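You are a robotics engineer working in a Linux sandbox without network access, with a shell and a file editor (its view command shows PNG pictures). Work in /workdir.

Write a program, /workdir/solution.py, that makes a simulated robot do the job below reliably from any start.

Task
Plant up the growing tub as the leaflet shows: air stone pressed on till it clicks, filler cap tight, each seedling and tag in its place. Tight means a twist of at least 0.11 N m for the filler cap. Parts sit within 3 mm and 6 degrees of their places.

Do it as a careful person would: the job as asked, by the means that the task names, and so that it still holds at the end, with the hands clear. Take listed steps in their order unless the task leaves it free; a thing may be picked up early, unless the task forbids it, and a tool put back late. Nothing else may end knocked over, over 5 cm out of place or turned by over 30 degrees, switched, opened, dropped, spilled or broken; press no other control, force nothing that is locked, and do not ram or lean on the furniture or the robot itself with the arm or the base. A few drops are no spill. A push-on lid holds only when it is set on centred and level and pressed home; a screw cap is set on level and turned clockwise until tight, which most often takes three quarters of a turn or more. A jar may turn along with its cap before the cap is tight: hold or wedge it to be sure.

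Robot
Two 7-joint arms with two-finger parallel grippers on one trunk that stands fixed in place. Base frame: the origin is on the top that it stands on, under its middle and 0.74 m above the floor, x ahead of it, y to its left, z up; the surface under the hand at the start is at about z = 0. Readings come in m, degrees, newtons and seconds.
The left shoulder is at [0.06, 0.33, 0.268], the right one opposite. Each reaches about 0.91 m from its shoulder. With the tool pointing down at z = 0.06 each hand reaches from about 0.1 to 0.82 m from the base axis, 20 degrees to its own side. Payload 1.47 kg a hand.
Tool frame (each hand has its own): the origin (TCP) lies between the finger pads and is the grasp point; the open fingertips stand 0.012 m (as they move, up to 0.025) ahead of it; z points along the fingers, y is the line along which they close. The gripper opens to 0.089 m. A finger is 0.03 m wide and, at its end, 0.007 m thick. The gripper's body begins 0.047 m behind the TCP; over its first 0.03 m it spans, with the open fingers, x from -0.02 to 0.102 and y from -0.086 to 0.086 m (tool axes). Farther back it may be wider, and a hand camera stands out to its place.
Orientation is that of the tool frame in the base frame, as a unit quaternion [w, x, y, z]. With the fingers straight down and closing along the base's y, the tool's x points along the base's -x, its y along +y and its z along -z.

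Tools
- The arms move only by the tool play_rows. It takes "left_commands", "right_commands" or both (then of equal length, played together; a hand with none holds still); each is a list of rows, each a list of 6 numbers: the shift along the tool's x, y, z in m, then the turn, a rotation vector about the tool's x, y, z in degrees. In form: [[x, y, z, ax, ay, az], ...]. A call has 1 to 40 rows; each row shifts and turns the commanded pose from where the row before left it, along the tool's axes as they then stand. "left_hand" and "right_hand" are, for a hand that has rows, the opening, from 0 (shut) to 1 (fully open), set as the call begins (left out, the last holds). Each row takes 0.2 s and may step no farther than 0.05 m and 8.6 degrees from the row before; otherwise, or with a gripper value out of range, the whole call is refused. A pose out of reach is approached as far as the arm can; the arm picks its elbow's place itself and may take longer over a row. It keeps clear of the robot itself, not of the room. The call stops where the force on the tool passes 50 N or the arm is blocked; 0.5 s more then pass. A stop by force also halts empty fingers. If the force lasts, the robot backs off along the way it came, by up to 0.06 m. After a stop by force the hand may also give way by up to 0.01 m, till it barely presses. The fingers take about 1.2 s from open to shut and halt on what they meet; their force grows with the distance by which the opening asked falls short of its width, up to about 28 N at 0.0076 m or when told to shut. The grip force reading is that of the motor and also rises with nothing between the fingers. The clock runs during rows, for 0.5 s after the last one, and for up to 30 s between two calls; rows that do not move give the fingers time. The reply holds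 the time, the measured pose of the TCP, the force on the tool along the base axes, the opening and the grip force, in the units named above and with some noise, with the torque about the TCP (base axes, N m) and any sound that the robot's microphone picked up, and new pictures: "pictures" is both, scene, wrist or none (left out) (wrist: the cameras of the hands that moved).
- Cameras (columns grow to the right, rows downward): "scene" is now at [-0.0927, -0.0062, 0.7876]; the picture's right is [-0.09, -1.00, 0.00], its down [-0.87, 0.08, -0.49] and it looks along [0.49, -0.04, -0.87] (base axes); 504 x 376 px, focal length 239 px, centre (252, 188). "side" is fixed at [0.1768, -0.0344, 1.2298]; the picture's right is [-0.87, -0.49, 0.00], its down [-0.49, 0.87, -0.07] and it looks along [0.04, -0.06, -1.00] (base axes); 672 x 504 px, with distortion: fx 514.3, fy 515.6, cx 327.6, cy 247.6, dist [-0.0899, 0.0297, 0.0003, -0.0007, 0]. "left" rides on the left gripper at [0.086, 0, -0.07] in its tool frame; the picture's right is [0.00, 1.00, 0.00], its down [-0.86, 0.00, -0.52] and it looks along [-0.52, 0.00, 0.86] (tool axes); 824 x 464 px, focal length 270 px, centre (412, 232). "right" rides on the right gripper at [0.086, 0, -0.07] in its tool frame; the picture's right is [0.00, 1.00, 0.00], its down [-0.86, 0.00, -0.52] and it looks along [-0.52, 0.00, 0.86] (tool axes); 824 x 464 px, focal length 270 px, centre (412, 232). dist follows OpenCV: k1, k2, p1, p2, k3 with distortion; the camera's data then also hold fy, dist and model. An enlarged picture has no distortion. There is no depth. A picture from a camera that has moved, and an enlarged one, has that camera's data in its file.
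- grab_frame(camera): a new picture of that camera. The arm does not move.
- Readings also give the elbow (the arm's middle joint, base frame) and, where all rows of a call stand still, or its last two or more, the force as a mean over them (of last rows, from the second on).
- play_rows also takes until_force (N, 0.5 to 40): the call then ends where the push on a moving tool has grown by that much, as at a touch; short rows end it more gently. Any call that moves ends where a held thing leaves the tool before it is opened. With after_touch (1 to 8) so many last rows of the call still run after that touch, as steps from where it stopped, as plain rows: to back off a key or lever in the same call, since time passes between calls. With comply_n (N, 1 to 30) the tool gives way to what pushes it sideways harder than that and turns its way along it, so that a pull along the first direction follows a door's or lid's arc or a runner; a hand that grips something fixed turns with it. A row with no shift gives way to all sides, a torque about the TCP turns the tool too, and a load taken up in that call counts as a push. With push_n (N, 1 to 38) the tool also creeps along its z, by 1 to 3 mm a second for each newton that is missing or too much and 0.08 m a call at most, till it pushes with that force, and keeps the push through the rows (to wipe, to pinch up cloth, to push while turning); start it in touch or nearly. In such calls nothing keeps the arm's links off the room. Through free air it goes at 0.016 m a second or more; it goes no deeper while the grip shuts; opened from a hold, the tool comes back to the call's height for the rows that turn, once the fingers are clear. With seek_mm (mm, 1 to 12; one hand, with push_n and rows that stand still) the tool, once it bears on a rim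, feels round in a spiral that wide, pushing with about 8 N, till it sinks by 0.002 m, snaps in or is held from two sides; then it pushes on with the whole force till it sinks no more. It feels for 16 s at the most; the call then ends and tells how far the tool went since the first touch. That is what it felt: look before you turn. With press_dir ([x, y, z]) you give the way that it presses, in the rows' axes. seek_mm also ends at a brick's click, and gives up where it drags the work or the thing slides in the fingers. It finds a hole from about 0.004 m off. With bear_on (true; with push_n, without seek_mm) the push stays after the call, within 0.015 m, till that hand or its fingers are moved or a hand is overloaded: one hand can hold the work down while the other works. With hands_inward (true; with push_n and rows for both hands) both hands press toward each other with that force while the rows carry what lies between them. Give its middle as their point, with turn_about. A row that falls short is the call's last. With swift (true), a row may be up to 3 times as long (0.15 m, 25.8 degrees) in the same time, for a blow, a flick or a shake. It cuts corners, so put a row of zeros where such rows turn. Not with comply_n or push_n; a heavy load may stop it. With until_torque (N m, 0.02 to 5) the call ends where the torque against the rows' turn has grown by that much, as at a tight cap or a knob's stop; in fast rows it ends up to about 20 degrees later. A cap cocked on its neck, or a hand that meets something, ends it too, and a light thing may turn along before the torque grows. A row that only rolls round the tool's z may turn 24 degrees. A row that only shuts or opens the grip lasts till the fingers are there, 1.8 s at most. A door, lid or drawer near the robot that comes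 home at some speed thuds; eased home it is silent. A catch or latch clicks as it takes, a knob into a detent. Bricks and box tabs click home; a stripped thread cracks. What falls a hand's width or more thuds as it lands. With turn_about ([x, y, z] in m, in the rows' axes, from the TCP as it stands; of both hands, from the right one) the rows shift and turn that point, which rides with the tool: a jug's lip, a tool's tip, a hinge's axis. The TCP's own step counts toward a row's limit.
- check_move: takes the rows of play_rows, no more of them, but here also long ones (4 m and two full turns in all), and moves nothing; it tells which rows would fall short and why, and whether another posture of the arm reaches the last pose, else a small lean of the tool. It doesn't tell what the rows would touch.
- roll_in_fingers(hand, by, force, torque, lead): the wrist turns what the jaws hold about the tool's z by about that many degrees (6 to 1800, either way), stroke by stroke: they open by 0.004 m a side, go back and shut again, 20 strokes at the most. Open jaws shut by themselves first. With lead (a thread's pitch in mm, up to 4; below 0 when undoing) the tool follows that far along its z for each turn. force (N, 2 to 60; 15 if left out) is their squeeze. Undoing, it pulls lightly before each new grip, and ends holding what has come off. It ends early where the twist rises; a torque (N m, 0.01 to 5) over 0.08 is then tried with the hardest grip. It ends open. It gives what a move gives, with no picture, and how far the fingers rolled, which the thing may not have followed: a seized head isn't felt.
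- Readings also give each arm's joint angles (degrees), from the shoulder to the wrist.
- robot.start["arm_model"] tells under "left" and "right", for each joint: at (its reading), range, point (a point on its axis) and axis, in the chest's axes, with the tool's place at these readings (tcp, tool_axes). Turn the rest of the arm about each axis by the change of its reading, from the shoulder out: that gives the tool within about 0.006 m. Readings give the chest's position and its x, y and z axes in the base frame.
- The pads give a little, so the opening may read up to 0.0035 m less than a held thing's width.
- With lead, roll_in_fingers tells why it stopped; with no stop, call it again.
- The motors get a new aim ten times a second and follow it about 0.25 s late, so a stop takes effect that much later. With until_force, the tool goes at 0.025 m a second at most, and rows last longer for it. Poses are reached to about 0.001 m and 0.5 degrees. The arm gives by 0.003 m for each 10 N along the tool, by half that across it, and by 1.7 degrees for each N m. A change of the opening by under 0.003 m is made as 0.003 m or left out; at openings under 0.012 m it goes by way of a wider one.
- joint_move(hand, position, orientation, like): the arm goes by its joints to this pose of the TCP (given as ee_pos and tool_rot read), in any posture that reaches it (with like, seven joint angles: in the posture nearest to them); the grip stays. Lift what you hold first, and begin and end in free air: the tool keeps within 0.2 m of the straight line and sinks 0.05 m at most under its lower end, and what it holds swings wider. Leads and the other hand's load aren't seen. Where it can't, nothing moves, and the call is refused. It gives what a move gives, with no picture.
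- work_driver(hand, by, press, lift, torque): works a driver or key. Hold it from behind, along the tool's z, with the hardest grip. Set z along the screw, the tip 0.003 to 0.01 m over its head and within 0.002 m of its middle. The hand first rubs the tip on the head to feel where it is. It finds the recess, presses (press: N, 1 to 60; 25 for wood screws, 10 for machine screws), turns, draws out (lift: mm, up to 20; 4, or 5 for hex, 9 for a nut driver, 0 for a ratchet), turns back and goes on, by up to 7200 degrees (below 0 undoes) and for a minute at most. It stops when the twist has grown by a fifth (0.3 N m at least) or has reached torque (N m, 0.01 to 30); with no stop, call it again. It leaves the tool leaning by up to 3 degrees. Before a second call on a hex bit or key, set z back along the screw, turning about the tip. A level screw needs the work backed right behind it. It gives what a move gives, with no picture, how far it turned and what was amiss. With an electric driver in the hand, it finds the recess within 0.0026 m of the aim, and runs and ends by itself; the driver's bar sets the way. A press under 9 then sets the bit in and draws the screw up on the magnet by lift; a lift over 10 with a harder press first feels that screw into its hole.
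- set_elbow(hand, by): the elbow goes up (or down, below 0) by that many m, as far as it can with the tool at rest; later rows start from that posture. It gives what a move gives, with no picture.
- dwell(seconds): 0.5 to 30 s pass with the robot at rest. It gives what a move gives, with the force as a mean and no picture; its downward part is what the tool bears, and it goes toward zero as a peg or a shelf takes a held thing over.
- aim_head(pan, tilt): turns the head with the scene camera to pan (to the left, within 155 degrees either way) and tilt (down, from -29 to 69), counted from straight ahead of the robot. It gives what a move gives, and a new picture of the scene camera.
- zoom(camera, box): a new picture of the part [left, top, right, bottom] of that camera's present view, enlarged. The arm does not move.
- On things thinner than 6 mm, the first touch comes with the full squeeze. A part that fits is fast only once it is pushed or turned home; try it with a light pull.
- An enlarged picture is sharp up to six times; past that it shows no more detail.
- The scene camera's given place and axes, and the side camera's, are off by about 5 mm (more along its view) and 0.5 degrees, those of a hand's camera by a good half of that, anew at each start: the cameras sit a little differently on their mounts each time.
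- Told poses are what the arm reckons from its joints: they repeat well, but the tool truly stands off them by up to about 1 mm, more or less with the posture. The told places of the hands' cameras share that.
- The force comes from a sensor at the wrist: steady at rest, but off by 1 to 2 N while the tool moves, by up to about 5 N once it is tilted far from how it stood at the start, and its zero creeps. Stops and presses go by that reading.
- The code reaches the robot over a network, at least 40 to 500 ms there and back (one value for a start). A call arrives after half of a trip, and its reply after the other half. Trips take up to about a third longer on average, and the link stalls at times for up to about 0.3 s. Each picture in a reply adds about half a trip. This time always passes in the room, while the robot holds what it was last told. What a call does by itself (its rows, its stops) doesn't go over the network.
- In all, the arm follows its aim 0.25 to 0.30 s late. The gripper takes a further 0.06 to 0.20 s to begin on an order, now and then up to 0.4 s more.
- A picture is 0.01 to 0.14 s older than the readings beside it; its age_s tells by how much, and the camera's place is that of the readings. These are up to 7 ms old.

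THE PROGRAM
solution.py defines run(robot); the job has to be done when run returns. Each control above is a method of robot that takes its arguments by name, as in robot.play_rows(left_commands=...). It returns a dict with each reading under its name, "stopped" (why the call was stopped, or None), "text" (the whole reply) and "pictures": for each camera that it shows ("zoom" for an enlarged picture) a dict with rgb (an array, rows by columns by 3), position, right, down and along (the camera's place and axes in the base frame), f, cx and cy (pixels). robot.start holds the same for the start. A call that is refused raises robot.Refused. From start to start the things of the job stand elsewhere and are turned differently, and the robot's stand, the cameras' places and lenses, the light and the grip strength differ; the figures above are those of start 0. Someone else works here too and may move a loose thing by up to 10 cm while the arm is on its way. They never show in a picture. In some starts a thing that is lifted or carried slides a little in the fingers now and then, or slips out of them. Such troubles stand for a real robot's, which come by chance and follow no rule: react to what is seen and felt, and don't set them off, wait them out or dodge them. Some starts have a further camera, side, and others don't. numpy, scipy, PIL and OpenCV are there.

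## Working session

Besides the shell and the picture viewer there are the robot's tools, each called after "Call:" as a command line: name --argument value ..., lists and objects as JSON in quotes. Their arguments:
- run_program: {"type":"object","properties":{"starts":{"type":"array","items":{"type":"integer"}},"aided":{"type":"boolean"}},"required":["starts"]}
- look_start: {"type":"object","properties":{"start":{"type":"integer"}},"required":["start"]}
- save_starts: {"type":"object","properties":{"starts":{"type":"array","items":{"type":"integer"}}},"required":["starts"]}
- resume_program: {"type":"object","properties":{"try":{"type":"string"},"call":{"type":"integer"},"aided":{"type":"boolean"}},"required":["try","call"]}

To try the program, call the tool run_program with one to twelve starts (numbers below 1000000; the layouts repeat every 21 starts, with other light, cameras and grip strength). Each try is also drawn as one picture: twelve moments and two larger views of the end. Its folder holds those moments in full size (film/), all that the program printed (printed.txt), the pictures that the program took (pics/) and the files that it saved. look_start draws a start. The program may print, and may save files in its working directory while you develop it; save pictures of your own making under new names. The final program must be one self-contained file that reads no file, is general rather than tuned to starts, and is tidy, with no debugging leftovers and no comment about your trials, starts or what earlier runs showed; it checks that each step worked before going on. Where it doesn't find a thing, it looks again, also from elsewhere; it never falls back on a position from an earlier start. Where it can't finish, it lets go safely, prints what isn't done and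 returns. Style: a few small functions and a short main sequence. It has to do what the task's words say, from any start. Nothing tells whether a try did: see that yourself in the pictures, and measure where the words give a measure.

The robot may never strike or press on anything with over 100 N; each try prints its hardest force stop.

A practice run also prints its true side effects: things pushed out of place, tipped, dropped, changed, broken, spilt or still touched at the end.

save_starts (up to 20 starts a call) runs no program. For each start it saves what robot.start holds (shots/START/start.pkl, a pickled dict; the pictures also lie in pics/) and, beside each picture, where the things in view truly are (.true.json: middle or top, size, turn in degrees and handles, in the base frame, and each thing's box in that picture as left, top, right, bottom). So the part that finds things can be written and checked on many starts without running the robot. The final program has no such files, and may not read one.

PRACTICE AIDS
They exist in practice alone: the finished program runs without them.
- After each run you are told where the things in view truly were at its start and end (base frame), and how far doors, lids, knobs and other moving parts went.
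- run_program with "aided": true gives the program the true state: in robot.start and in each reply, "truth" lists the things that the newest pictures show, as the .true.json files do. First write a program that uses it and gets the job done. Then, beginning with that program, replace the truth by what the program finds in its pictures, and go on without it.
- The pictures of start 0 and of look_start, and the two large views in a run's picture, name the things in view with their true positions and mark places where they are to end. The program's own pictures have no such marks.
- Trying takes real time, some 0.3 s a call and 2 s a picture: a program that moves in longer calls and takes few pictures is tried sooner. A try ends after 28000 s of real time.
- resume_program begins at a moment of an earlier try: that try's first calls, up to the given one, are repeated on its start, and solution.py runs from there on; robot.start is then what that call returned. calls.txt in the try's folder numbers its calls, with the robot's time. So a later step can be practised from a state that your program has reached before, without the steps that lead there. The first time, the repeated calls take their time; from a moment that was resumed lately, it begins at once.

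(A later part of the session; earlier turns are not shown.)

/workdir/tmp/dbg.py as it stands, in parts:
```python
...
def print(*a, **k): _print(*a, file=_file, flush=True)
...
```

Call:
run_program --starts '[21,22,23,24,25,26,27,28,29,30,31,32]' --aided true

```text
start 21: the program ran to its end; ended at 1210 s after 598 calls; force stops 0; side effects: none; picture: runs/021_start21/film.png
truly, at the start (base frame, m): growing tub middle [0.328, -0.049, 0.043], turned -99.0 degrees; tub lid middle [0.361, 0.358, 0.02], turned -96.0 degrees; net pot middle [0.138, -0.503, 0.018], turned -137.0 degrees; green basil seedling middle [0.132, -0.205, 0.039], turned -134.0 degrees; control tag middle [0.458, -0.385, 0.046], turned -88.0 degrees; net pot middle [0.322, -0.328, 0.018], turned -133.0 degrees; green basil seedling middle [0.314, -0.457, 0.039], turned 106.0 degrees; experiment tag middle [0.454, -0.289, 0.046], turned -88.0 degrees; net pot middle [0.406, -0.521, 0.018], turned -78.0 degrees; purple basil seedling middle [0.527, -0.29, 0.039], turned 132.0 degrees; control tag middle [0.456, -0.337, 0.046], turned -88.0 degrees; net pot middle [0.584, -0.404, 0.018], turned 109.0 degrees; purple basil seedling middle [0.217, -0.289, 0.039], turned -162.0 degrees; experiment tag middle [0.46, -0.433, 0.046], turned -88.0 degrees; air stone middle [0.124, 0.02, 0.015], turned 170.0 degrees; filler cap middle [0.213, 0.353, 0.009], turned -175.0 degrees
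truly, at the end (base frame, m): growing tub middle [0.322, -0.042, 0.043], turned -102.0 degrees; tub lid middle [0.315, -0.04, 0.095], turned -102.0 degrees; net pot middle [0.259, -0.095, 0.081], turned -179.0 degrees; green basil seedling middle [0.258, -0.096, 0.105], turned -102.0 degrees; control tag middle [0.451, -0.384, 0.046], turned -87.0 degrees; net pot middle [0.342, -0.113, 0.081], turned -147.0 degrees; green basil seedling middle [0.289, 0.034, 0.105], turned -177.0 degrees; experiment tag middle [0.329, -0.168, 0.123], turned -102.0 degrees; net pot middle [0.288, 0.034, 0.081], turned -136.0 degrees; purple basil seedling middle [0.372, 0.015, 0.105], turned -58.0 degrees; control tag middle [0.453, -0.244, 0.001], turned -61.0 degrees; net pot middle [0.371, 0.014, 0.081], turned 129.0 degrees; purple basil seedling middle [0.343, -0.113, 0.105], turned 127.0 degrees; experiment tag middle [0.247, -0.151, 0.123], turned 77.0 degrees; air stone middle [0.314, -0.041, 0.033], turned 108.0 degrees; filler cap middle [0.315, -0.04, 0.109], turned 129.0 degrees
calls 599 t None real 2418

start 22: the program ran to its end; ended at 1048 s after 449 calls; force stops 0; side effects: none; picture: runs/021_start22/film.png
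truly, at the start (base frame, m): growing tub middle [0.336, -0.268, 0.043], turned 68.0 degrees; tub lid middle [0.471, 0.109, 0.02], turned -62.0 degrees; net pot middle [0.359, -0.498, 0.018], turned -101.0 degrees; green basil seedling middle [0.293, -0.707, 0.039], turned -35.0 degrees; control tag middle [0.455, -0.674, 0.046], turned -90.0 degrees; net pot middle [0.098, -0.44, 0.018], turned 131.0 degrees; green basil seedling middle [0.185, -0.608, 0.039], turned -156.0 degrees; experiment tag middle [0.455, -0.578, 0.046], turned -90.0 degrees; net pot middle [0.323, -0.622, 0.018], turned 157.0 degrees; purple basil seedling middle [0.103, -0.713, 0.039], turned -120.0 degrees; control tag middle [0.455, -0.626, 0.046], turned -90.0 degrees; net pot middle [0.206, -0.792, 0.018], turned 145.0 degrees; purple basil seedling middle [0.624, -0.613, 0.039], turned -85.0 degrees; experiment tag middle [0.455, -0.722, 0.046], turned -90.0 degrees; air stone middle [0.271, 0.11, 0.015], turned -100.0 degrees; filler cap middle [0.095, 0.033, 0.009], turned 100.0 degrees
truly, at the end (base frame, m): growing tub middle [0.339, -0.258, 0.043], turned 65.0 degrees; tub lid middle [0.345, -0.262, 0.095], turned -115.0 degrees; net pot middle [0.335, -0.184, 0.081], turned -82.0 degrees; green basil seedling middle [0.293, -0.707, 0.039], turned -35.0 degrees; control tag middle [0.455, -0.674, 0.046], turned -90.0 degrees; net pot middle [0.411, -0.221, 0.081], turned -138.0 degrees; green basil seedling middle [0.185, -0.608, 0.039], turned -156.0 degrees; experiment tag middle [0.455, -0.578, 0.046], turned -90.0 degrees; net pot middle [0.276, -0.303, 0.081], turned -150.0 degrees; purple basil seedling middle [0.103, -0.713, 0.039], turned -120.0 degrees; control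 tag middle [0.455, -0.626, 0.046], turned -90.0 degrees; net pot middle [0.206, -0.792, 0.018], turned 145.0 degrees; purple basil seedling middle [0.624, -0.613, 0.039], turned -85.0 degrees; experiment tag middle [0.455, -0.722, 0.046], turned -90.0 degrees; air stone middle [0.346, -0.261, 0.033], turned -123.0 degrees; filler cap middle [0.345, -0.262, 0.109], turned 4.0 degrees
calls 450 t None real 2119

start 23: the program ran to its end; ended at 1017 s after 416 calls; force stops 0; side effects: none; picture: runs/021_start23/film.png
truly, at the start (base frame, m): growing tub middle [0.332, 0.065, 0.043], turned -171.0 degrees; tub lid middle [0.414, 0.385, 0.02], turned -178.0 degrees; net pot middle [0.193, -0.115, 0.018], turned 179.0 degrees; green basil seedling middle [0.264, -0.385, 0.039], turned 26.0 degrees; control tag middle [0.455, -0.374, 0.046], turned -90.0 degrees; net pot middle [0.357, -0.243, 0.018], turned 84.0 degrees; green basil seedling middle [0.334, -0.163, 0.039], turned -154.0 degrees; experiment tag middle [0.455, -0.278, 0.046], turned -90.0 degrees; net pot middle [0.176, -0.354, 0.018], turned 7.0 degrees; purple basil seedling middle [0.397, -0.318, 0.039], turned -28.0 degrees; control tag middle [0.455, -0.326, 0.046], turned -90.0 degrees; net pot middle [0.162, -0.231, 0.018], turned -148.0 degrees; purple basil seedling middle [0.633, -0.319, 0.039], turned 118.0 degrees; experiment tag middle [0.455, -0.422, 0.046], turned -90.0 degrees; air stone middle [0.255, 0.253, 0.015], turned 107.0 degrees; filler cap middle [0.165, 0.256, 0.009], turned -153.0 degrees
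truly, at the end (base frame, m): growing tub middle [0.309, 0.074, 0.043], turned -173.0 degrees; tub lid middle [0.307, 0.081, 0.095], turned -173.0 degrees; net pot middle [0.248, 0.031, 0.081], turned 171.0 degrees; green basil seedling middle [0.264, -0.385, 0.039], turned 26.0 degrees; control tag middle [0.455, -0.374, 0.046], turned -90.0 degrees; net pot middle [0.376, 0.047, 0.081], turned 132.0 degrees; green basil seedling middle [0.334, -0.163, 0.039], turned -154.0 degrees; experiment tag middle [0.455, -0.278, 0.046], turned -90.0 degrees; net pot middle [0.176, -0.354, 0.018], turned 7.0 degrees; purple basil seedling middle [0.397, -0.318, 0.039], turned -28.0 degrees; control tag middle [0.455, -0.326, 0.046], turned -90.0 degrees; net pot middle [0.237, 0.116, 0.081], turned 145.0 degrees; purple basil seedling middle [0.633, -0.319, 0.039], turned 118.0 degrees; experiment tag middle [0.455, -0.422, 0.046], turned -90.0 degrees; air stone middle [0.308, 0.082, 0.033], turned 65.0 degrees; filler cap middle [0.307, 0.081, 0.109], turned -129.0 degrees
calls 417 t None real 1988

start 24: the program ran to its end; ended at 1100 s after 478 calls; force stops 0; side effects: none; picture: runs/021_start24/film.png
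truly, at the start (base frame, m): growing tub middle [0.312, -0.239, 0.043], turned 176.0 degrees; tub lid middle [0.391, 0.065, 0.02], turned -93.0 degrees; net pot middle [0.523, -0.737, 0.018], turned 129.0 degrees; green basil seedling middle [0.192, -0.682, 0.039], turned -75.0 degrees; control tag middle [0.413, -0.672, 0.046], turned -61.0 degrees; net pot middle [0.032, -0.566, 0.018], turned -82.0 degrees; green basil seedling middle [0.288, -0.605, 0.039], turned -164.0 degrees; experiment tag middle [0.366, -0.588, 0.046], turned -61.0 degrees; net pot middle [0.369, -0.445, 0.018], turned 76.0 degrees; purple basil seedling middle [0.568, -0.572, 0.039], turned -143.0 degrees; control tag middle [0.389, -0.63, 0.046], turned -61.0 degrees; net pot middle [0.062, -0.779, 0.018], turned -116.0 degrees; purple basil seedling middle [0.262, -0.388, 0.039], turned -135.0 degrees; experiment tag middle [0.436, -0.714, 0.046], turned -61.0 degrees; air stone middle [0.229, -0.004, 0.015], turned 135.0 degrees; filler cap middle [0.049, -0.149, 0.009], turned -123.0 degrees
truly, at the end (base frame, m): growing tub middle [0.295, -0.245, 0.043], turned 175.0 degrees; tub lid middle [0.296, -0.236, 0.095], turned 175.0 degrees; net pot middle [0.359, -0.284, 0.081], turned 102.0 degrees; green basil seedling middle [0.367, -0.198, 0.105], turned 25.0 degrees; control tag middle [0.422, -0.204, 0.123], turned -3.0 degrees; net pot middle [0.236, -0.187, 0.081], turned 84.0 degrees; green basil seedling middle [0.235, -0.186, 0.105], turned -79.0 degrees; experiment tag middle [0.171, -0.27, 0.123], turned -5.0 degrees; net pot middle [0.227, -0.273, 0.081], turned -3.0 degrees; purple basil seedling middle [0.358, -0.283, 0.105], turned -31.0 degrees; control tag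 middle [0.414, -0.292, 0.123], turned -5.0 degrees; net pot middle [0.367, -0.199, 0.081], turned 30.0 degrees; purple basil seedling middle [0.226, -0.273, 0.105], turned -111.0 degrees; experiment tag middle [0.179, -0.184, 0.123], turned -5.0 degrees; air stone middle [0.295, -0.237, 0.033], turned 129.0 degrees; filler cap middle [0.296, -0.236, 0.109], turned -37.0 degrees
calls 479 t None real 2304

start 25: the program ran to its end; ended at 600 s after 279 calls; force stops 0; side effects: none; picture: runs/021_start25/film.png
truly, at the start (base frame, m): growing tub middle [0.288, 0.142, 0.043], turned -96.0 degrees; tub lid middle [0.494, 0.447, 0.02], turned -19.0 degrees; net pot middle [0.549, -0.236, 0.018], turned -111.0 degrees; green basil seedling middle [0.332, -0.187, 0.039], turned -87.0 degrees; control tag middle [0.457, -0.273, 0.046], turned -94.0 degrees; net pot middle [0.183, -0.147, 0.018], turned 15.0 degrees; green basil seedling middle [0.618, -0.328, 0.039], turned 73.0 degrees; experiment tag middle [0.464, -0.178, 0.046], turned -94.0 degrees; net pot middle [0.063, -0.223, 0.018], turned -167.0 degrees; purple basil seedling middle [0.135, 0.023, 0.039], turned 82.0 degrees; control tag middle [0.46, -0.225, 0.046], turned -94.0 degrees; net pot middle [0.292, -0.387, 0.018], turned 107.0 degrees; purple basil seedling middle [0.332, -0.279, 0.039], turned -125.0 degrees; experiment tag middle [0.453, -0.321, 0.046], turned -94.0 degrees; air stone middle [0.438, 0.196, 0.015], turned -171.0 degrees; filler cap middle [0.279, 0.524, 0.009], turned -128.0 degrees
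truly, at the end (base frame, m): growing tub middle [0.286, 0.153, 0.043], turned -96.0 degrees; tub lid middle [0.277, 0.154, 0.095], turned -95.0 degrees; net pot middle [0.549, -0.236, 0.018], turned -111.0 degrees; green basil seedling middle [0.332, -0.187, 0.039], turned -87.0 degrees; control tag middle [0.457, -0.273, 0.046], turned -94.0 degrees; net pot middle [0.314, 0.084, 0.081], turned 55.0 degrees; green basil seedling middle [0.618, -0.328, 0.039], turned 73.0 degrees; experiment tag middle [0.464, -0.178, 0.046], turned -94.0 degrees; net pot middle [0.063, -0.223, 0.018], turned -167.0 degrees; purple basil seedling middle [0.135, 0.023, 0.039], turned 82.0 degrees; control tag middle [0.46, -0.225, 0.046], turned -94.0 degrees; net pot middle [0.292, -0.387, 0.018], turned 107.0 degrees; purple basil seedling middle [0.332, -0.279, 0.039], turned -125.0 degrees; experiment tag middle [0.453, -0.321, 0.046], turned -94.0 degrees; air stone middle [0.278, 0.153, 0.033], turned -174.0 degrees; filler cap middle [0.277, 0.154, 0.109], turned 154.0 degrees
calls 279 t None real 1068

start 26: the program ran to its end; ended at 931 s after 462 calls; force stops 0; side effects: none; picture: runs/021_start26/film.png
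truly, at the start (base frame, m): growing tub middle [0.272, -0.127, 0.043], turned -1.0 degrees; tub lid middle [0.434, 0.297, 0.02], turned 99.0 degrees; net pot middle [0.189, -0.366, 0.018], turned 170.0 degrees; green basil seedling middle [0.325, -0.588, 0.039], turned 89.0 degrees; control tag middle [0.451, -0.49, 0.046], turned -90.0 degrees; net pot middle [0.291, -0.487, 0.018], turned 71.0 degrees; green basil seedling middle [0.45, -0.618, 0.039], turned 28.0 degrees; experiment tag middle [0.451, -0.394, 0.046], turned -90.0 degrees; net pot middle [0.136, -0.493, 0.018], turned -14.0 degrees; purple basil seedling middle [0.386, -0.587, 0.039], turned -102.0 degrees; control tag middle [0.451, -0.442, 0.046], turned -90.0 degrees; net pot middle [0.252, -0.586, 0.018], turned 152.0 degrees; purple basil seedling middle [0.299, -0.357, 0.039], turned 86.0 degrees; experiment tag middle [0.451, -0.538, 0.046], turned -90.0 degrees; air stone middle [0.315, 0.087, 0.015], turned 0.0 degrees; filler cap middle [0.179, 0.084, 0.009], turned 102.0 degrees
truly, at the end (base frame, m): growing tub middle [0.273, -0.121, 0.043], turned -5.0 degrees; tub lid middle [0.271, -0.129, 0.095], turned -5.0 degrees; net pot middle [0.203, -0.166, 0.081], turned -104.0 degrees; green basil seedling middle [0.334, -0.176, 0.105], turned -96.0 degrees; control tag middle [0.146, -0.164, 0.123], turned -5.0 degrees; net pot middle [0.341, -0.091, 0.081], turned 158.0 degrees; green basil seedling middle [0.202, -0.165, 0.105], turned 112.0 degrees; experiment tag middle [0.396, -0.094, 0.123], turned -5.0 degrees; net pot middle [0.334, -0.176, 0.081], turned 71.0 degrees; purple basil seedling middle [0.209, -0.08, 0.105], turned 29.0 degrees; control tag middle [0.154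, -0.077, 0.123], turned -5.0 degrees; net pot middle [0.209, -0.082, 0.081], turned -77.0 degrees; purple basil seedling middle [0.341, -0.09, 0.105], turned 126.0 degrees; experiment tag middle [0.389, -0.182, 0.123], turned -4.0 degrees; air stone middle [0.272, -0.129, 0.033], turned -20.0 degrees; filler cap middle [0.271, -0.129, 0.109], turned 98.0 degrees
calls 463 t None real 1755

start 27: the program ran to its end; ended at 1166 s after 510 calls; force stops 0; side effects: none; picture: runs/021_start27/film.png
truly, at the start (base frame, m): growing tub middle [0.357, 0.061, 0.043], turned 92.0 degrees; tub lid middle [0.396, 0.435, 0.02], turned 170.0 degrees; net pot middle [0.539, -0.252, 0.018], turned -154.0 degrees; green basil seedling middle [0.144, -0.048, 0.039], turned 175.0 degrees; control tag middle [0.455, -0.274, 0.046], turned -90.0 degrees; net pot middle [0.181, -0.164, 0.018], turned 91.0 degrees; green basil seedling middle [0.285, -0.211, 0.039], turned 65.0 degrees; experiment tag middle [0.455, -0.178, 0.046], turned -90.0 degrees; net pot middle [0.338, -0.304, 0.018], turned 46.0 degrees; purple basil seedling middle [0.238, -0.276, 0.039], turned -18.0 degrees; control tag middle [0.455, -0.226, 0.046], turned -90.0 degrees; net pot middle [0.052, -0.198, 0.018], turned -6.0 degrees; purple basil seedling middle [0.237, -0.347, 0.039], turned -67.0 degrees; experiment tag middle [0.455, -0.322, 0.046], turned -90.0 degrees; air stone middle [0.132, 0.407, 0.015], turned -145.0 degrees; filler cap middle [0.156, 0.215, 0.009], turned 18.0 degrees
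truly, at the end (base frame, m): growing tub middle [0.349, 0.061, 0.043], turned 90.0 degrees; tub lid middle [0.356, 0.06, 0.095], turned 90.0 degrees; net pot middle [0.4, 0.126, 0.081], turned -140.0 degrees; green basil seedling middle [0.401, 0.126, 0.105], turned -137.0 degrees; control tag middle [0.399, -0.062, 0.123], turned -90.0 degrees; net pot middle [0.314, 0.127, 0.081], turned 144.0 degrees; green basil seedling middle [0.4, -0.005, 0.105], turned 81.0 degrees; experiment tag middle [0.314, 0.183, 0.123], turned -90.0 degrees; net pot middle [0.313, -0.005, 0.081], turned 75.0 degrees; purple basil seedling middle [0.314, 0.127, 0.105], turned 168.0 degrees; control tag middle [0.312, -0.062, 0.123], turned -90.0 degrees; net pot middle [0.4, -0.005, 0.081], turned -3.0 degrees; purple basil seedling middle [0.314, -0.005, 0.105], turned -15.0 degrees; experiment tag middle [0.402, 0.182, 0.123], turned -90.0 degrees; filler cap middle [0.356, 0.06, 0.109], turned 20.0 degrees; vacuum gauge middle [0.28, 0.685, 0.029], turned -90.0 degrees
calls 511 t None real 2275

start 28: the program ran to its end; ended at 1182 s after 603 calls; force stops 0; side effects: hy tag0 on the floor; hy tag2 on the floor; picture: runs/021_start28/film.png
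truly, at the start (base frame, m): growing tub middle [0.242, -0.285, 0.043], turned 86.0 degrees; tub lid middle [0.398, 0.072, 0.02], turned -8.0 degrees; net pot middle [0.159, -0.802, 0.018], turned 123.0 degrees; green basil seedling middle [0.358, -0.721, 0.039], turned 12.0 degrees; control tag middle [0.455, -0.674, 0.046], turned -90.0 degrees; net pot middle [0.139, -0.549, 0.018], turned -163.0 degrees; green basil seedling middle [0.181, -0.707, 0.039], turned 168.0 degrees; experiment tag middle [0.455, -0.578, 0.046], turned -90.0 degrees; net pot middle [0.302, -0.559, 0.018], turned -122.0 degrees; purple basil seedling middle [0.278, -0.66, 0.039], turned -149.0 degrees; control tag middle [0.455, -0.626, 0.046], turned -90.0 degrees; net pot middle [0.589, -0.754, 0.018], turned -62.0 degrees; purple basil seedling middle [0.443, -0.478, 0.039], turned 112.0 degrees; experiment tag middle [0.455, -0.722, 0.046], turned -90.0 degrees; air stone middle [0.068, -0.141, 0.015], turned 144.0 degrees; filler cap middle [0.132, -0.064, 0.009], turned 114.0 degrees
truly, at the end (base frame, m): growing tub middle [0.24, -0.28, 0.043], turned 85.0 degrees; tub lid middle [0.249, -0.281, 0.095], turned 85.0 degrees; net pot middle [0.201, -0.344, 0.081], turned 69.0 degrees; green basil seedling middle [0.288, -0.349, 0.105], turned 70.0 degrees; control tag middle [0.253, -0.441, -0.739], turned -128.0 degrees; net pot middle [0.21, -0.212, 0.081], turned -23.0 degrees; green basil seedling middle [0.296, -0.218, 0.105], turned -84.0 degrees; experiment tag middle [0.214, -0.156, 0.123], turned 85.0 degrees; net pot middle [0.297, -0.22, 0.081], turned -45.0 degrees; purple basil seedling middle [0.202, -0.343, 0.105], turned -79.0 degrees; control tag middle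 [0.502, -0.639, -0.739], turned -35.0 degrees; net pot middle [0.287, -0.35, 0.081], turned -21.0 degrees; purple basil seedling middle [0.211, -0.21, 0.105], turned 48.0 degrees; experiment tag middle [0.285, -0.623, 0.001], turned -125.0 degrees; air stone middle [0.248, -0.28, 0.033], turned 50.0 degrees; filler cap middle [0.249, -0.281, 0.109], turned 124.0 degrees
calls 604 t None real 2503

start 29: the program ran to its end; ended at 510 s after 271 calls; force stops 0; side effects: none; picture: runs/021_start29/film.png
truly, at the start (base frame, m): growing tub middle [0.228, -0.089, 0.043], turned 69.0 degrees; tub lid middle [0.383, 0.263, 0.02], turned -89.0 degrees; net pot middle [0.421, -0.075, 0.018], turned -92.0 degrees; green basil seedling middle [0.456, -0.334, 0.039], turned -49.0 degrees; control tag middle [0.469, -0.497, 0.046], turned -104.0 degrees; net pot middle [0.306, -0.579, 0.018], turned 159.0 degrees; green basil seedling middle [0.189, -0.319, 0.039], turned -58.0 degrees; experiment tag middle [0.492, -0.404, 0.046], turned -104.0 degrees; net pot middle [0.167, -0.428, 0.018], turned -122.0 degrees; purple basil seedling middle [0.383, -0.584, 0.039], turned 10.0 degrees; control tag middle [0.481, -0.45, 0.046], turned -104.0 degrees; net pot middle [0.278, -0.476, 0.018], turned 152.0 degrees; purple basil seedling middle [0.273, -0.312, 0.039], turned -23.0 degrees; experiment tag middle [0.458, -0.544, 0.046], turned -104.0 degrees; air stone middle [0.156, 0.175, 0.015], turned 108.0 degrees; filler cap middle [0.204, 0.272, 0.009], turned 144.0 degrees
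truly, at the end (base frame, m): growing tub middle [0.222, -0.084, 0.043], turned 63.0 degrees; tub lid middle [0.229, -0.086, 0.095], turned -117.0 degrees; net pot middle [0.421, -0.075, 0.018], turned -92.0 degrees; green basil seedling middle [0.456, -0.334, 0.039], turned -49.0 degrees; control tag middle [0.469, -0.497, 0.046], turned -104.0 degrees; net pot middle [0.306, -0.579, 0.018], turned 159.0 degrees; green basil seedling middle [0.189, -0.319, 0.039], turned -58.0 degrees; experiment tag middle [0.492, -0.404, 0.046], turned -104.0 degrees; net pot middle [0.167, -0.428, 0.018], turned -122.0 degrees; purple basil seedling middle [0.383, -0.584, 0.039], turned 10.0 degrees; control tag middle [0.481, -0.45, 0.046], turned -104.0 degrees; net pot middle [0.278, -0.476, 0.018], turned 152.0 degrees; purple basil seedling middle [0.273, -0.312, 0.039], turned -23.0 degrees; experiment tag middle [0.458, -0.544, 0.046], turned -104.0 degrees; air stone middle [0.23, -0.088, 0.033], turned -98.0 degrees; filler cap middle [0.204, 0.272, 0.009], turned 144.0 degrees
calls 272 t None real 848

start 30: the program ran to its end; ended at 748 s after 343 calls; force stops 0; side effects: none; picture: runs/021_start30/film.png
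truly, at the start (base frame, m): growing tub middle [0.28, -0.109, 0.043], turned -137.0 degrees; tub lid middle [0.424, 0.225, 0.02], turned -170.0 degrees; net pot middle [0.053, -0.449, 0.018], turned 118.0 degrees; green basil seedling middle [0.617, -0.51, 0.039], turned 152.0 degrees; control tag middle [0.447, -0.575, 0.046], turned -93.0 degrees; net pot middle [0.206, -0.391, 0.018], turned 158.0 degrees; green basil seedling middle [0.364, -0.7, 0.039], turned 107.0 degrees; experiment tag middle [0.453, -0.479, 0.046], turned -93.0 degrees; net pot middle [0.081, -0.561, 0.018], turned 22.0 degrees; purple basil seedling middle [0.354, -0.36, 0.039], turned -154.0 degrees; control tag middle [0.45, -0.527, 0.046], turned -93.0 degrees; net pot middle [0.192, -0.599, 0.018], turned -170.0 degrees; purple basil seedling middle [0.331, -0.579, 0.039], turned 42.0 degrees; experiment tag middle [0.444, -0.623, 0.046], turned -93.0 degrees; air stone middle [0.172, 0.235, 0.015], turned 94.0 degrees; filler cap middle [0.216, 0.132, 0.009], turned 118.0 degrees
truly, at the end (base frame, m): growing tub middle [0.277, -0.094, 0.043], turned -137.0 degrees; tub lid middle [0.271, -0.088, 0.095], turned -137.0 degrees; net pot middle [0.053, -0.449, 0.018], turned 118.0 degrees; green basil seedling middle [0.617, -0.51, 0.039], turned 152.0 degrees; control tag middle [0.447, -0.575, 0.046], turned -93.0 degrees; net pot middle [0.253, -0.165, 0.081], turned -172.0 degrees; green basil seedling middle [0.364, -0.7, 0.039], turned 107.0 degrees; experiment tag middle [0.453, -0.479, 0.046], turned -93.0 degrees; net pot middle [0.081, -0.561, 0.018], turned 22.0 degrees; purple basil seedling middle [0.354, -0.36, 0.039], turned -154.0 degrees; control tag middle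 [0.45, -0.527, 0.046], turned -93.0 degrees; net pot middle [0.192, -0.599, 0.018], turned -170.0 degrees; purple basil seedling middle [0.331, -0.579, 0.039], turned 42.0 degrees; experiment tag middle [0.444, -0.623, 0.046], turned -93.0 degrees; air stone middle [0.271, -0.088, 0.033], turned -117.0 degrees; filler cap middle [0.271, -0.088, 0.109], turned 103.0 degrees
calls 344 t None real 1278

start 31: the program ran to its end; ended at 452 s after 253 calls; force stops 0; side effects: none; picture: runs/021_start31/film.png
truly, at the start (base frame, m): growing tub middle [0.263, 0.034, 0.043], turned 171.0 degrees; tub lid middle [0.492, 0.4, 0.02], turned 21.0 degrees; net pot middle [0.255, -0.222, 0.018], turned 100.0 degrees; green basil seedling middle [0.56, -0.31, 0.039], turned -118.0 degrees; control tag middle [0.456, -0.386, 0.046], turned -88.0 degrees; net pot middle [0.033, -0.118, 0.018], turned 148.0 degrees; green basil seedling middle [0.295, -0.14, 0.039], turned 164.0 degrees; experiment tag middle [0.453, -0.29, 0.046], turned -88.0 degrees; net pot middle [0.361, -0.337, 0.018], turned -91.0 degrees; purple basil seedling middle [0.385, -0.255, 0.039], turned -130.0 degrees; control tag middle [0.454, -0.338, 0.046], turned -88.0 degrees; net pot middle [0.206, -0.387, 0.018], turned -24.0 degrees; purple basil seedling middle [0.295, -0.378, 0.039], turned -125.0 degrees; experiment tag middle [0.457, -0.434, 0.046], turned -88.0 degrees; air stone middle [0.251, 0.287, 0.015], turned 109.0 degrees; filler cap middle [0.126, 0.23, 0.009], turned 33.0 degrees
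truly, at the end (base frame, m): growing tub middle [0.264, 0.039, 0.043], turned 175.0 degrees; tub lid middle [0.263, 0.046, 0.105], turned 2.0 degrees; net pot middle [0.255, -0.222, 0.018], turned 100.0 degrees; green basil seedling middle [0.56, -0.31, 0.039], turned -118.0 degrees; control tag middle [0.456, -0.386, 0.046], turned -88.0 degrees; net pot middle [0.033, -0.118, 0.018], turned 148.0 degrees; green basil seedling middle [0.295, -0.14, 0.039], turned 164.0 degrees; experiment tag middle [0.453, -0.29, 0.046], turned -88.0 degrees; net pot middle [0.361, -0.337, 0.018], turned -91.0 degrees; purple basil seedling middle [0.385, -0.255, 0.039], turned -130.0 degrees; control tag middle [0.454, -0.338, 0.046], turned -88.0 degrees; net pot middle [0.206, -0.387, 0.018], turned -24.0 degrees; purple basil seedling middle [0.295, -0.378, 0.039], turned -125.0 degrees; experiment tag middle [0.457, -0.434, 0.046], turned -88.0 degrees; air stone middle [0.265, 0.047, 0.033], turned 165.0 degrees; filler cap middle [0.126, 0.23, 0.009], turned 33.0 degrees
calls 254 t None real 911

start 32: the program ran to its end; ended at 828 s after 394 calls; force stops 0; side effects: none; picture: runs/021_start32/film.png
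truly, at the start (base frame, m): growing tub middle [0.289, -0.289, 0.043], turned -88.0 degrees; tub lid middle [0.43, 0.082, 0.02], turned -153.0 degrees; net pot middle [0.263, -0.561, 0.018], turned 103.0 degrees; green basil seedling middle [0.309, -0.49, 0.039], turned -52.0 degrees; control tag middle [0.428, -0.674, 0.046], turned -96.0 degrees; net pot middle [0.523, -0.646, 0.018], turned 141.0 degrees; green basil seedling middle [0.293, -0.762, 0.039], turned 82.0 degrees; experiment tag middle [0.438, -0.578, 0.046], turned -96.0 degrees; net pot middle [0.095, -0.534, 0.018], turned -78.0 degrees; purple basil seedling middle [0.347, -0.583, 0.039], turned -118.0 degrees; control tag middle [0.433, -0.626, 0.046], turned -96.0 degrees; net pot middle [0.529, -0.735, 0.018], turned 17.0 degrees; purple basil seedling middle [0.449, -0.22, 0.039], turned 136.0 degrees; experiment tag middle [0.424, -0.721, 0.046], turned -96.0 degrees; air stone middle [0.171, -0.081, 0.015], turned -177.0 degrees; filler cap middle [0.169, 0.007, 0.009], turned -34.0 degrees
truly, at the end (base frame, m): growing tub middle [0.292, -0.291, 0.043], turned -91.0 degrees; tub lid middle [0.283, -0.29, 0.095], turned 89.0 degrees; net pot middle [0.325, -0.355, 0.081], turned 179.0 degrees; green basil seedling middle [0.24, -0.355, 0.105], turned -114.0 degrees; control tag middle [0.241, -0.167, 0.123], turned 89.0 degrees; net pot middle [0.328, -0.224, 0.081], turned -159.0 degrees; green basil seedling middle [0.242, -0.223, 0.105], turned 169.0 degrees; experiment tag middle [0.325, -0.412, 0.123], turned -91.0 degrees; net pot middle [0.239, -0.354, 0.081], turned -1.0 degrees; purple basil seedling middle [0.328, -0.223, 0.105], turned -46.0 degrees; control tag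 middle [0.325, -0.168, 0.123], turned 89.0 degrees; net pot middle [0.241, -0.223, 0.081], turned 92.0 degrees; purple basil seedling middle [0.326, -0.354, 0.105], turned 90.0 degrees; experiment tag middle [0.239, -0.411, 0.123], turned -91.0 degrees; air stone middle [0.284, -0.291, 0.033], turned -149.0 degrees; filler cap middle [0.283, -0.29, 0.109], turned -63.0 degrees
calls 395 t None real 1573
```

```bash
cd /workdir && cat > tmp/brief.py <<'E'
import sys,glob,re
for d in sorted(glob.glob('/workdir/runs/'+sys.argv[1]+'*')):
    print('==',d.split('/')[-1]); last=''; prev=''; seen=set()
    for l in open(d+'/notes.txt'):
        l=l.rstrip()
        if 'CARRY' in l: last=l; continue
        if 'locate' in l or 'in hand' in l or ' short ' in l or 'calibrate' in l or ' check ' in l: prev=l; continue
        if re.search('changed by as much|heard: snap|tube tub|it sank and bears|rose to the torque|^  File|^    [~a-z^]|^Traceback|^$|During',l) and 'thud' not in l and 'left the' not in l: continue
        if 'rolled' in l and float(l.split()[-1])<130.5 and float(l.split()[-2])>550: continue
        if 'TILTED' in l:
            l=re.sub("'size.*'yaw'",'yaw',l)[11:].replace("'",'')
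            if l in seen: continue
            seen.add(l)
        if last: print('  ',last); last=''
        if ('SETBACK' in l or 'deliver' in l) and prev: print('     ',prev[:130]); prev=''
        print('     ',l.strip()[:150])
E
python3 tmp/brief.py 021 | cut -c1-150
```

```text
== 021_start21
   [67] CARRY air stone left 0.0 13.37
      [78] t=164.7 play_rows the held thing left the tool; the commanded p ['heard: thud']
      [73] locate air stone d=[ 0. -0.  0.] 0.0/0.0 ERR=[0.1 0.1 0. ] tilt 0 [1. 1.]
      deliver: something slipped out of the left hand
      SETBACK the air stone is not in the fingers
   [451] CARRY white tag right 0.0 13.42
      [461] t=1021.0 play_rows the held thing left the tool; the commanded p ['heard: thud']
      [456] locate tag holder d=[0.3 1.2 0. ] -0.0/0.0 [0.9083 0.98  ]
      deliver: something slipped out of the right hand
      SETBACK the white tag is not in the fingers
   [482] CARRY white tag right 0.0 13.42
      [493] t=1067.0 joint_move the held thing left the tool; the commanded p ['heard: thud']
      [487] locate white tag d=[-1.2 -0.9  0. ] 0.3/0.0 ERR=[-3.3 -5.7 -0. ] tilt 0 yaw -6.5 [0.7027 0.5811]
      deliver: something slipped out of the right hand
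      SETBACK the white tag is not in the fingers
      name: control tag, centre: [0.453, -0.244, 0.001], yaw: -61.0, tilt: 90, foot_top_z: [0.0, 0.002]}
   [514] CARRY white tag right 0.0 13.39
      [519] locate white tag d=[-0.4 -0.   0. ] 1.2/0.0 ERR=[-0.3 49.5 -0. ] tilt 3 yaw -9.4 [0.6757 0.5   ]
      SETBACK the white tag is not in the fingers
   [545] CARRY white tag right 0.0 13.45
      [550] locate white tag d=[3.2 3.9 0. ] 2.1/0.0 ERR=[ 3.2 51.6 -0. ] tilt 3 yaw -2.4 [0.4324 0.5135]
      SETBACK the white tag is not in the fingers
   [576] CARRY white tag right 0.0 13.39
      [578] locate white tag d=[-2.2 15.3  0. ] 0.7/0.0 ERR=[ 1. 67. -0.] tilt 3 yaw -1.8 [0.2568]
      SETBACK the white tag is not where it was
      ~~~~^^^^^
      <run_path>.Setback: the white tag is not in its place
== 021_start22
   [115] CARRY filler cap left 0.0 12.94
      [134] rolled 718.0 130.9
   [160] CARRY net pot right -36.0 10.13
      [165] locate net pot d=[ 0.5 -0.2  0. ] 0.0/0.0 ERR=[ 2.1 -6.3  0. ] tilt 0 [0.8966 0.359 ]
      SETBACK the net pot is not where it was
   [231] CARRY net pot right 0.0 13.17
      [236] locate net pot d=[-0.7  1.   0. ] 0.0/0.0 ERR=[ 1.8 -2.1  0. ] tilt 0 [0.8333 0.359 ]
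      SETBACK the net pot is not where it was
   [259] CARRY net pot right 0.0 13.3
      [264] locate net pot d=[-0.2  1.2  0. ] 0.0/0.0 ERR=[ 1.9 -2.5  0. ] tilt 0 [0.9487 0.359 ]
      SETBACK the net pot is not where it was
   [309] CARRY net pot right 0.0 13.91
      [314] locate net pot d=[-0.6  0.3  0. ] 0.0/0.0 ERR=[ 2.2 -2.2  0. ] tilt 0 [0.7821 0.3333]
      SETBACK the net pot is not where it was
   [337] CARRY net pot right 0.0 13.91
      [342] locate net pot d=[-0.5  0.2  0. ] 0.0/0.0 ERR=[ 2.2 -2.2  0. ] tilt 0 [0.7179 0.3846]
      SETBACK the net pot is not where it was
   [365] CARRY net pot right 0.0 13.91
      [370] locate net pot d=[-0.8  0.5  0. ] 0.0/0.0 ERR=[ 1.9 -2.   0. ] tilt 0 [0.7179 0.359 ]
      SETBACK the net pot is not where it was
   [393] CARRY net pot right 0.0 13.91
      [398] locate net pot d=[-1.1  0.5  0. ] 0.0/0.0 ERR=[ 1.8 -2.   0. ] tilt 0 [0.7051 0.2821]
      SETBACK the net pot is not where it was
   [421] CARRY net pot right 0.0 13.91
      [426] locate net pot d=[-0.7 -0.   0. ] 0.0/0.0 ERR=[ 2.1 -2.2  0. ] tilt 0 [0.7436 0.3462]
      SETBACK the net pot is not where it was
      ~~~~^^^^^
      <run_path>.Setback: the net pot is not in its place
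== 021_start23
   [224] CARRY net pot left 0.0 14.27
      [229] locate net pot d=[ 0.  -0.1  0. ] 0.0/0.0 ERR=[-70.4 -27.5   0. ] tilt 0 [0.8462 0.    ]
      SETBACK the net pot is not where it was
   [275] CARRY net pot right -24.0 5.03
      [281] locate net pot d=[-0.7 -0.7  0. ] 0.0/0.0 ERR=[ 0. -0.  0.] tilt 0 [0.6154 0.2436]
      SETBACK the net pot is not where it was
   [304] CARRY net pot right -24.0 5.01
      [309] locate net pot d=[-1.  -0.7  0. ] 0.0/0.0 ERR=[-0.5  0.2  0. ] tilt 0 [0.5641 0.2692]
      SETBACK the net pot is not where it was
   [332] CARRY net pot right -24.0 5.05
      [337] locate net pot d=[-1.3 -0.8  0. ] 0.0/0.0 ERR=[-0.7  0.   0. ] tilt 0 [0.4615 0.2949]
      SETBACK the net pot is not where it was
   [360] CARRY net pot right -24.0 5.03
      [365] locate net pot d=[-0.6 -0.5  0. ] 0.0/0.0 ERR=[-0.2  0.2  0. ] tilt 0 [0.6026 0.2308]
      SETBACK the net pot is not where it was
   [388] CARRY net pot right -24.0 5.07
      [393] locate net pot d=[-1.4 -0.9  0. ] 0.0/0.0 ERR=[-1.1 -0.   0. ] tilt 0 [0.4872 0.2821]
      SETBACK the net pot is not where it was
      ~~~~^^^^^
      <run_path>.Setback: the net pot is not in its place
== 021_start24
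   [159] CARRY net pot right 12.0 10.21
      [165] locate net pot d=[ 0.5 -0.1  0. ] 0.0/0.0 ERR=[-55.4  46.9   0. ] tilt 0 [0.8846 0.0128]
      SETBACK the net pot is not where it was
   [232] CARRY net pot right 0.0 13.6
      [237] locate net pot d=[-0.4  1.   0. ] 0.0/0.0 ERR=[ 0.5 -0.9  0. ] tilt 0 [0.7051 0.3974]
      SETBACK the net pot is not where it was
== 021_start25
   [157] CARRY net pot right -42.0 6.16
      REFUSED joint_move it found no way there; nothing moved [33.24523152360982, -41.608997137986954, 22.231818302413682, 148.09394337719215, 15.6030
      [157] check net pot d=[-2.1  2.2  0. ] 0.0/0.0 ERR=[-1.7  2.8  0. ] tilt 0 [0.8116] [ 1.    -0.001  0.001]
      SETBACK the right arm refused a move: it found no way there; nothing moved
   [176] CARRY net pot right -42.0 6.16
      [181] locate net pot d=[-0.2  0.1  0. ] 0.0/0.0 ERR=[4.  2.8 0. ] tilt 0 [0.85   0.1795]
      SETBACK the net pot is not where it was
   [202] CARRY net pot right -42.0 6.16
           [206] t=478.5 play_rows None ["right hand out of reach, approached as far as the arm can: row 17 (row 17: the arm would meet 
      SETBACK something is in the way above the net pot
   [227] CARRY net pot right -42.0 6.16
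      [232] locate net pot d=[-0.4  0.5  0. ] 0.0/0.0 ERR=[4.2 3.3 0. ] tilt 0 [0.7778 0.3077]
      SETBACK the net pot is not where it was
   [253] CARRY net pot right -42.0 6.16
           [257] t=573.3 play_rows None ["right hand out of reach, approached as far as the arm can: row 17 (row 17: the arm would meet 
      SETBACK something is in the way above the net pot
      ~~~~^^^^^
      <run_path>.Setback: the net pot is not in its place
== 021_start26
   [137] CARRY net pot right -24.0 7.48
      [155] short net pot d=[ 1.1  0.4 -5.2] 0.0/0.0
      deliver: the net pot does not go down into its place
      [164] short net pot d=[-0.   0.2 -5.8] 0.0/0.0
      deliver: the net pot does not go down into its place
   [198] CARRY net pot right 0.0 13.78
      [204] locate net pot d=[ 0.1 -0.   0. ] 0.0/0.0 ERR=[ 2.2 89.7  0. ] tilt 0 [0.8333 0.    ]
      SETBACK the net pot is not where it was
== 021_start27
   [284] CARRY net pot left 0.0 14.26
      [290] locate net pot d=[-1.   2.9  0. ] 0.0/0.0 ERR=[-0.5  1.   0. ] tilt 0 [0.9231 0.3718]
      SETBACK the net pot is not where it was
== 021_start28
   [88] CARRY air stone left 0.0 11.26
      [94] locate air stone d=[-0.  0.  0.] -0.0/0.0 ERR=[-54.5  21.2   0. ] tilt 0 [1. 0.]
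      SETBACK the air stone is not where it was
   [188] CARRY net pot right 12.0 10.17
      [200] t=479.3 joint_move the held thing left the tool; the commanded p ['heard: thud']
      [194] locate net pot d=[-0.   0.4  0. ] 0.0/0.0 ERR=[-1.6  1.3  0. ] tilt 0 [0.9615 0.7564]
      deliver: something slipped out of the right hand
      SETBACK the net pot is not in the fingers
   [411] CARRY orange tag right 0.0 13.8
      [420] t=897.1 play_rows the held thing left the tool; the commanded p []
      [416] locate tag holder d=[-0.5 -0.1  0. ] 0.0/0.0 [1.     0.9655]
      deliver: something slipped out of the right hand
      SETBACK the orange tag is not in the fingers
   [443] CARRY orange tag right 0.0 13.8
      [461] short orange tag d=[-1.9 -7.8 38.3] -0.1/8.7
      deliver: the orange tag does not go down into its place
      [469] t=976.6 joint_move None ['heard: thud']
      [471] t=979.0 joint_move None ['heard: thud, thud, thud, thud']
      [482] short orange tag d=[ 1.3  0.1 14.7] -1.4/0.6
      deliver: the orange tag does not go down into its place
      [503] short orange tag d=[ 0.2  0.9 14.6] -1.1/0.6
      deliver: the orange tag does not go down into its place
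      SETBACK the orange tag can't be set down
      [517] t=1077.0 play_rows None ['heard: thud']
      name: control tag, centre: [0.45, -0.667, 0.193], yaw: -84.0, tilt: 25, foot_top_z: [0.156, 0.23]}
      name: control tag, centre: [0.445, -0.623, 0.057], yaw: -86.0, tilt: 14, foot_top_z: [0.021, 0.094]}
      name: control tag, centre: [0.443, -0.624, 0.181], yaw: -85.0, tilt: 21, foot_top_z: [0.144, 0.218]}
      name: control tag, centre: [0.295, -0.222, 0.193], yaw: 84.0, tilt: 24, foot_top_z: [0.156, 0.23]}
      name: control tag, centre: [0.292, -0.268, 0.18], yaw: 84.0, tilt: 25, foot_top_z: [0.143, 0.217]}
      name: experiment tag, centre: [0.301, -0.17, 0.213], yaw: 85.0, tilt: 6, foot_top_z: [0.177, 0.248]}
      name: control tag, centre: [0.3, -0.221, 0.215], yaw: 88.0, tilt: 12, foot_top_z: [0.179, 0.25]}
      name: control tag, centre: [0.297, -0.269, 0.215], yaw: 87.0, tilt: 12, foot_top_z: [0.179, 0.251]}
      name: control tag, centre: [0.305, -0.208, 0.189], yaw: 88.0, tilt: 16, foot_top_z: [0.153, 0.226]}
      name: control tag, centre: [0.302, -0.26, 0.199], yaw: 86.0, tilt: 10, foot_top_z: [0.165, 0.233]}
      name: control tag, centre: [0.304, -0.203, 0.18], yaw: 90.0, tilt: 41, foot_top_z: [0.145, 0.216]}
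      name: green basil seedling, centre: [0.293, -0.227, 0.107], yaw: -83.0, tilt: 21, foot_top_z: [0.063, 0.152]}
      name: control tag, centre: [0.302, -0.244, 0.205], yaw: 90.0, tilt: 42, foot_top_z: [0.17, 0.24]}
      name: control tag, centre: [0.272, -0.591, 0.363], yaw: -50.0, tilt: 39, foot_top_z: [0.327, 0.399]}
      name: control tag, centre: [0.245, -0.559, 0.34], yaw: -50.0, tilt: 39, foot_top_z: [0.304, 0.375]}
      name: experiment tag, centre: [0.31, -0.627, 0.389], yaw: -50.0, tilt: 15, foot_top_z: [0.353, 0.426]}
      name: control tag, centre: [0.276, -0.592, 0.352], yaw: -51.0, tilt: 48, foot_top_z: [0.318, 0.386]}
      name: control tag, centre: [0.251, -0.563, 0.322], yaw: -51.0, tilt: 48, foot_top_z: [0.288, 0.356]}
      name: control tag, centre: [0.523, -0.864, 0.055], yaw: 127.0, tilt: 108, foot_top_z: [0.03, 0.08]}
      name: control tag, centre: [0.396, -0.829, 0.105], yaw: 113.0, tilt: 170, foot_top_z: [0.07, 0.141]}
      name: control tag, centre: [0.619, -0.872, -0.125], yaw: -143.0, tilt: 128, foot_top_z: [-0.157, -0.093]}
      name: control tag, centre: [0.376, -0.864, -0.046], yaw: 112.0, tilt: 89, foot_top_z: [-0.05, -0.042]}
      name: control tag, centre: [0.253, -0.441, -0.739], yaw: -128.0, tilt: 90, foot_top_z: [-0.74, -0.738]}
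      name: control tag, centre: [0.502, -0.639, -0.739], yaw: -35.0, tilt: 90, foot_top_z: [-0.74, -0.738]}
      name: experiment tag, centre: [0.283, -0.596, 0.016], yaw: -26.0, tilt: 79, foot_top_z: [-0.005, 0.038]}
      name: experiment tag, centre: [0.285, -0.623, 0.001], yaw: -125.0, tilt: 90, foot_top_z: [0.0, 0.002]}
   [537] CARRY orange tag right 0.0 13.81
      [539] locate orange tag d=[-80.1 -31.6   0. ] -0.9/0.0 ERR=[  90.8 -135.8   45. ] tilt 90 yaw 43.2 [0.3649]
      SETBACK the orange tag is not where it was
   [559] CARRY orange tag right 0.0 13.81
      [561] locate orange tag d=[-82.5 -26.6   0. ] -4.5/0.0 ERR=[  88.4 -130.9   45. ] tilt 90 yaw 39.6 [0.3514]
      SETBACK the orange tag is not where it was
   [581] CARRY orange tag right 0.0 13.81
      [583] locate orange tag d=[-78.1 -36.2   0. ] 0.0/0.0 ERR=[  92.8 -140.4   45. ] tilt 90 yaw 44.2 [0.3108]
      SETBACK the orange tag is not where it was
      ~~~~^^^^^
      <run_path>.Setback: the orange tag is not in its place
== 021_start29
   [135] CARRY filler cap right -12.0 10.06
           [140] t=311.7 play_rows None ['right hand out of reach, approached as far as the arm can: row 5 (row 5: the arm would meet th
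      SETBACK something is in the way above the filler cap
   [163] CARRY filler cap right -12.0 9.97
           [167] t=352.6 play_rows None ['right hand out of reach, approached as far as the arm can: row 5 (row 5: the arm would meet th
      SETBACK something is in the way above the filler cap
   [190] CARRY filler cap right -12.0 9.97
           [194] t=396.8 play_rows None ['right hand out of reach, approached as far as the arm can: row 5 (row 5: the arm would meet th
      SETBACK something is in the way above the filler cap
   [217] CARRY filler cap right -12.0 9.97
           [221] t=436.7 play_rows None ['right hand out of reach, approached as far as the arm can: row 5 (row 5: the arm would meet th
      SETBACK something is in the way above the filler cap
   [244] CARRY filler cap right -12.0 9.97
           [248] t=480.1 play_rows None ['right hand out of reach, approached as far as the arm can: row 5 (row 5: the arm would meet th
      SETBACK something is in the way above the filler cap
      ~~~~^^^^^
      <run_path>.Setback: the filler cap is not in its place
== 021_start30
   [135] CARRY filler cap left 0.0 12.97
      [154] rolled 711.0 130.5
   [202] CARRY net pot right -36.0 7.88
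      [208] locate net pot d=[-2.2  1.4  0. ] 0.0/0.0 ERR=[-3. -4.  0.] tilt 0 [0.7857 0.2949]
      SETBACK the net pot is not where it was
   [231] CARRY net pot right -36.0 7.73
      [236] locate net pot d=[-2.5  1.8  0. ] 0.0/0.0 ERR=[-3.2 -3.7  0. ] tilt 0 [0.8    0.1538]
      SETBACK the net pot is not where it was
   [259] CARRY net pot right -36.0 7.78
      [264] locate net pot d=[-1.7  1.5  0. ] 0.0/0.0 ERR=[-3.2 -4.   0. ] tilt 0 [0.8276 0.2692]
      SETBACK the net pot is not where it was
   [287] CARRY net pot right -36.0 7.76
      [292] locate net pot d=[-2.4  1.1  0. ] 0.0/0.0 ERR=[-3.  -4.1  0. ] tilt 0 [0.7931 0.1795]
      SETBACK the net pot is not where it was
   [315] CARRY net pot right -36.0 7.73
      [320] locate net pot d=[-2.2  1.6  0. ] 0.0/0.0 ERR=[-2.9 -3.7  0. ] tilt 0 [0.7667 0.1795]
      SETBACK the net pot is not where it was
      ~~~~^^^^^
      <run_path>.Setback: the net pot is not in its place
== 021_start31
   [89] CARRY lid left 0.0 14.19
      [111] short lid d=[ 2.1  3.9 -5.2] -1.8/0.1
      deliver: the lid does not go down into its place
   [138] CARRY filler cap left -42.0 6.35
      [140] locate filler cap d=[0. 0. 0.] 0.0/0.0 ERR=[ 1.7 -3.1  0. ] tilt 0 [0.]
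      SETBACK the filler cap is not where it was
      name: tub lid, centre: [0.308, 0.624, 0.411], yaw: 87.0, tilt: 20, foot_top_z: [0.335, 0.488]}
   [161] CARRY filler cap left -42.0 9.39
      [163] locate filler cap d=[0. 0. 0.] 0.0/0.0 ERR=[0.9 0.  0. ] tilt 0 [0.]
      SETBACK the filler cap is not where it was
   [184] CARRY filler cap left -42.0 9.39
      [186] locate filler cap d=[0. 0. 0.] 0.0/0.0 ERR=[ 0.8 -0.1  0. ] tilt 0 [0.]
      SETBACK the filler cap is not where it was
   [207] CARRY filler cap left -42.0 9.39
      [209] locate filler cap d=[0. 0. 0.] 0.0/0.0 ERR=[0.8 0.1 0. ] tilt 0 [0.]
      SETBACK the filler cap is not where it was
   [230] CARRY filler cap left -42.0 9.39
      [232] locate filler cap d=[0. 0. 0.] 0.0/0.0 ERR=[0.8 0.2 0. ] tilt 0 [0.]
      SETBACK the filler cap is not where it was
      ~~~~^^^^^
      <run_path>.Setback: the filler cap is not in its place
== 021_start32
```

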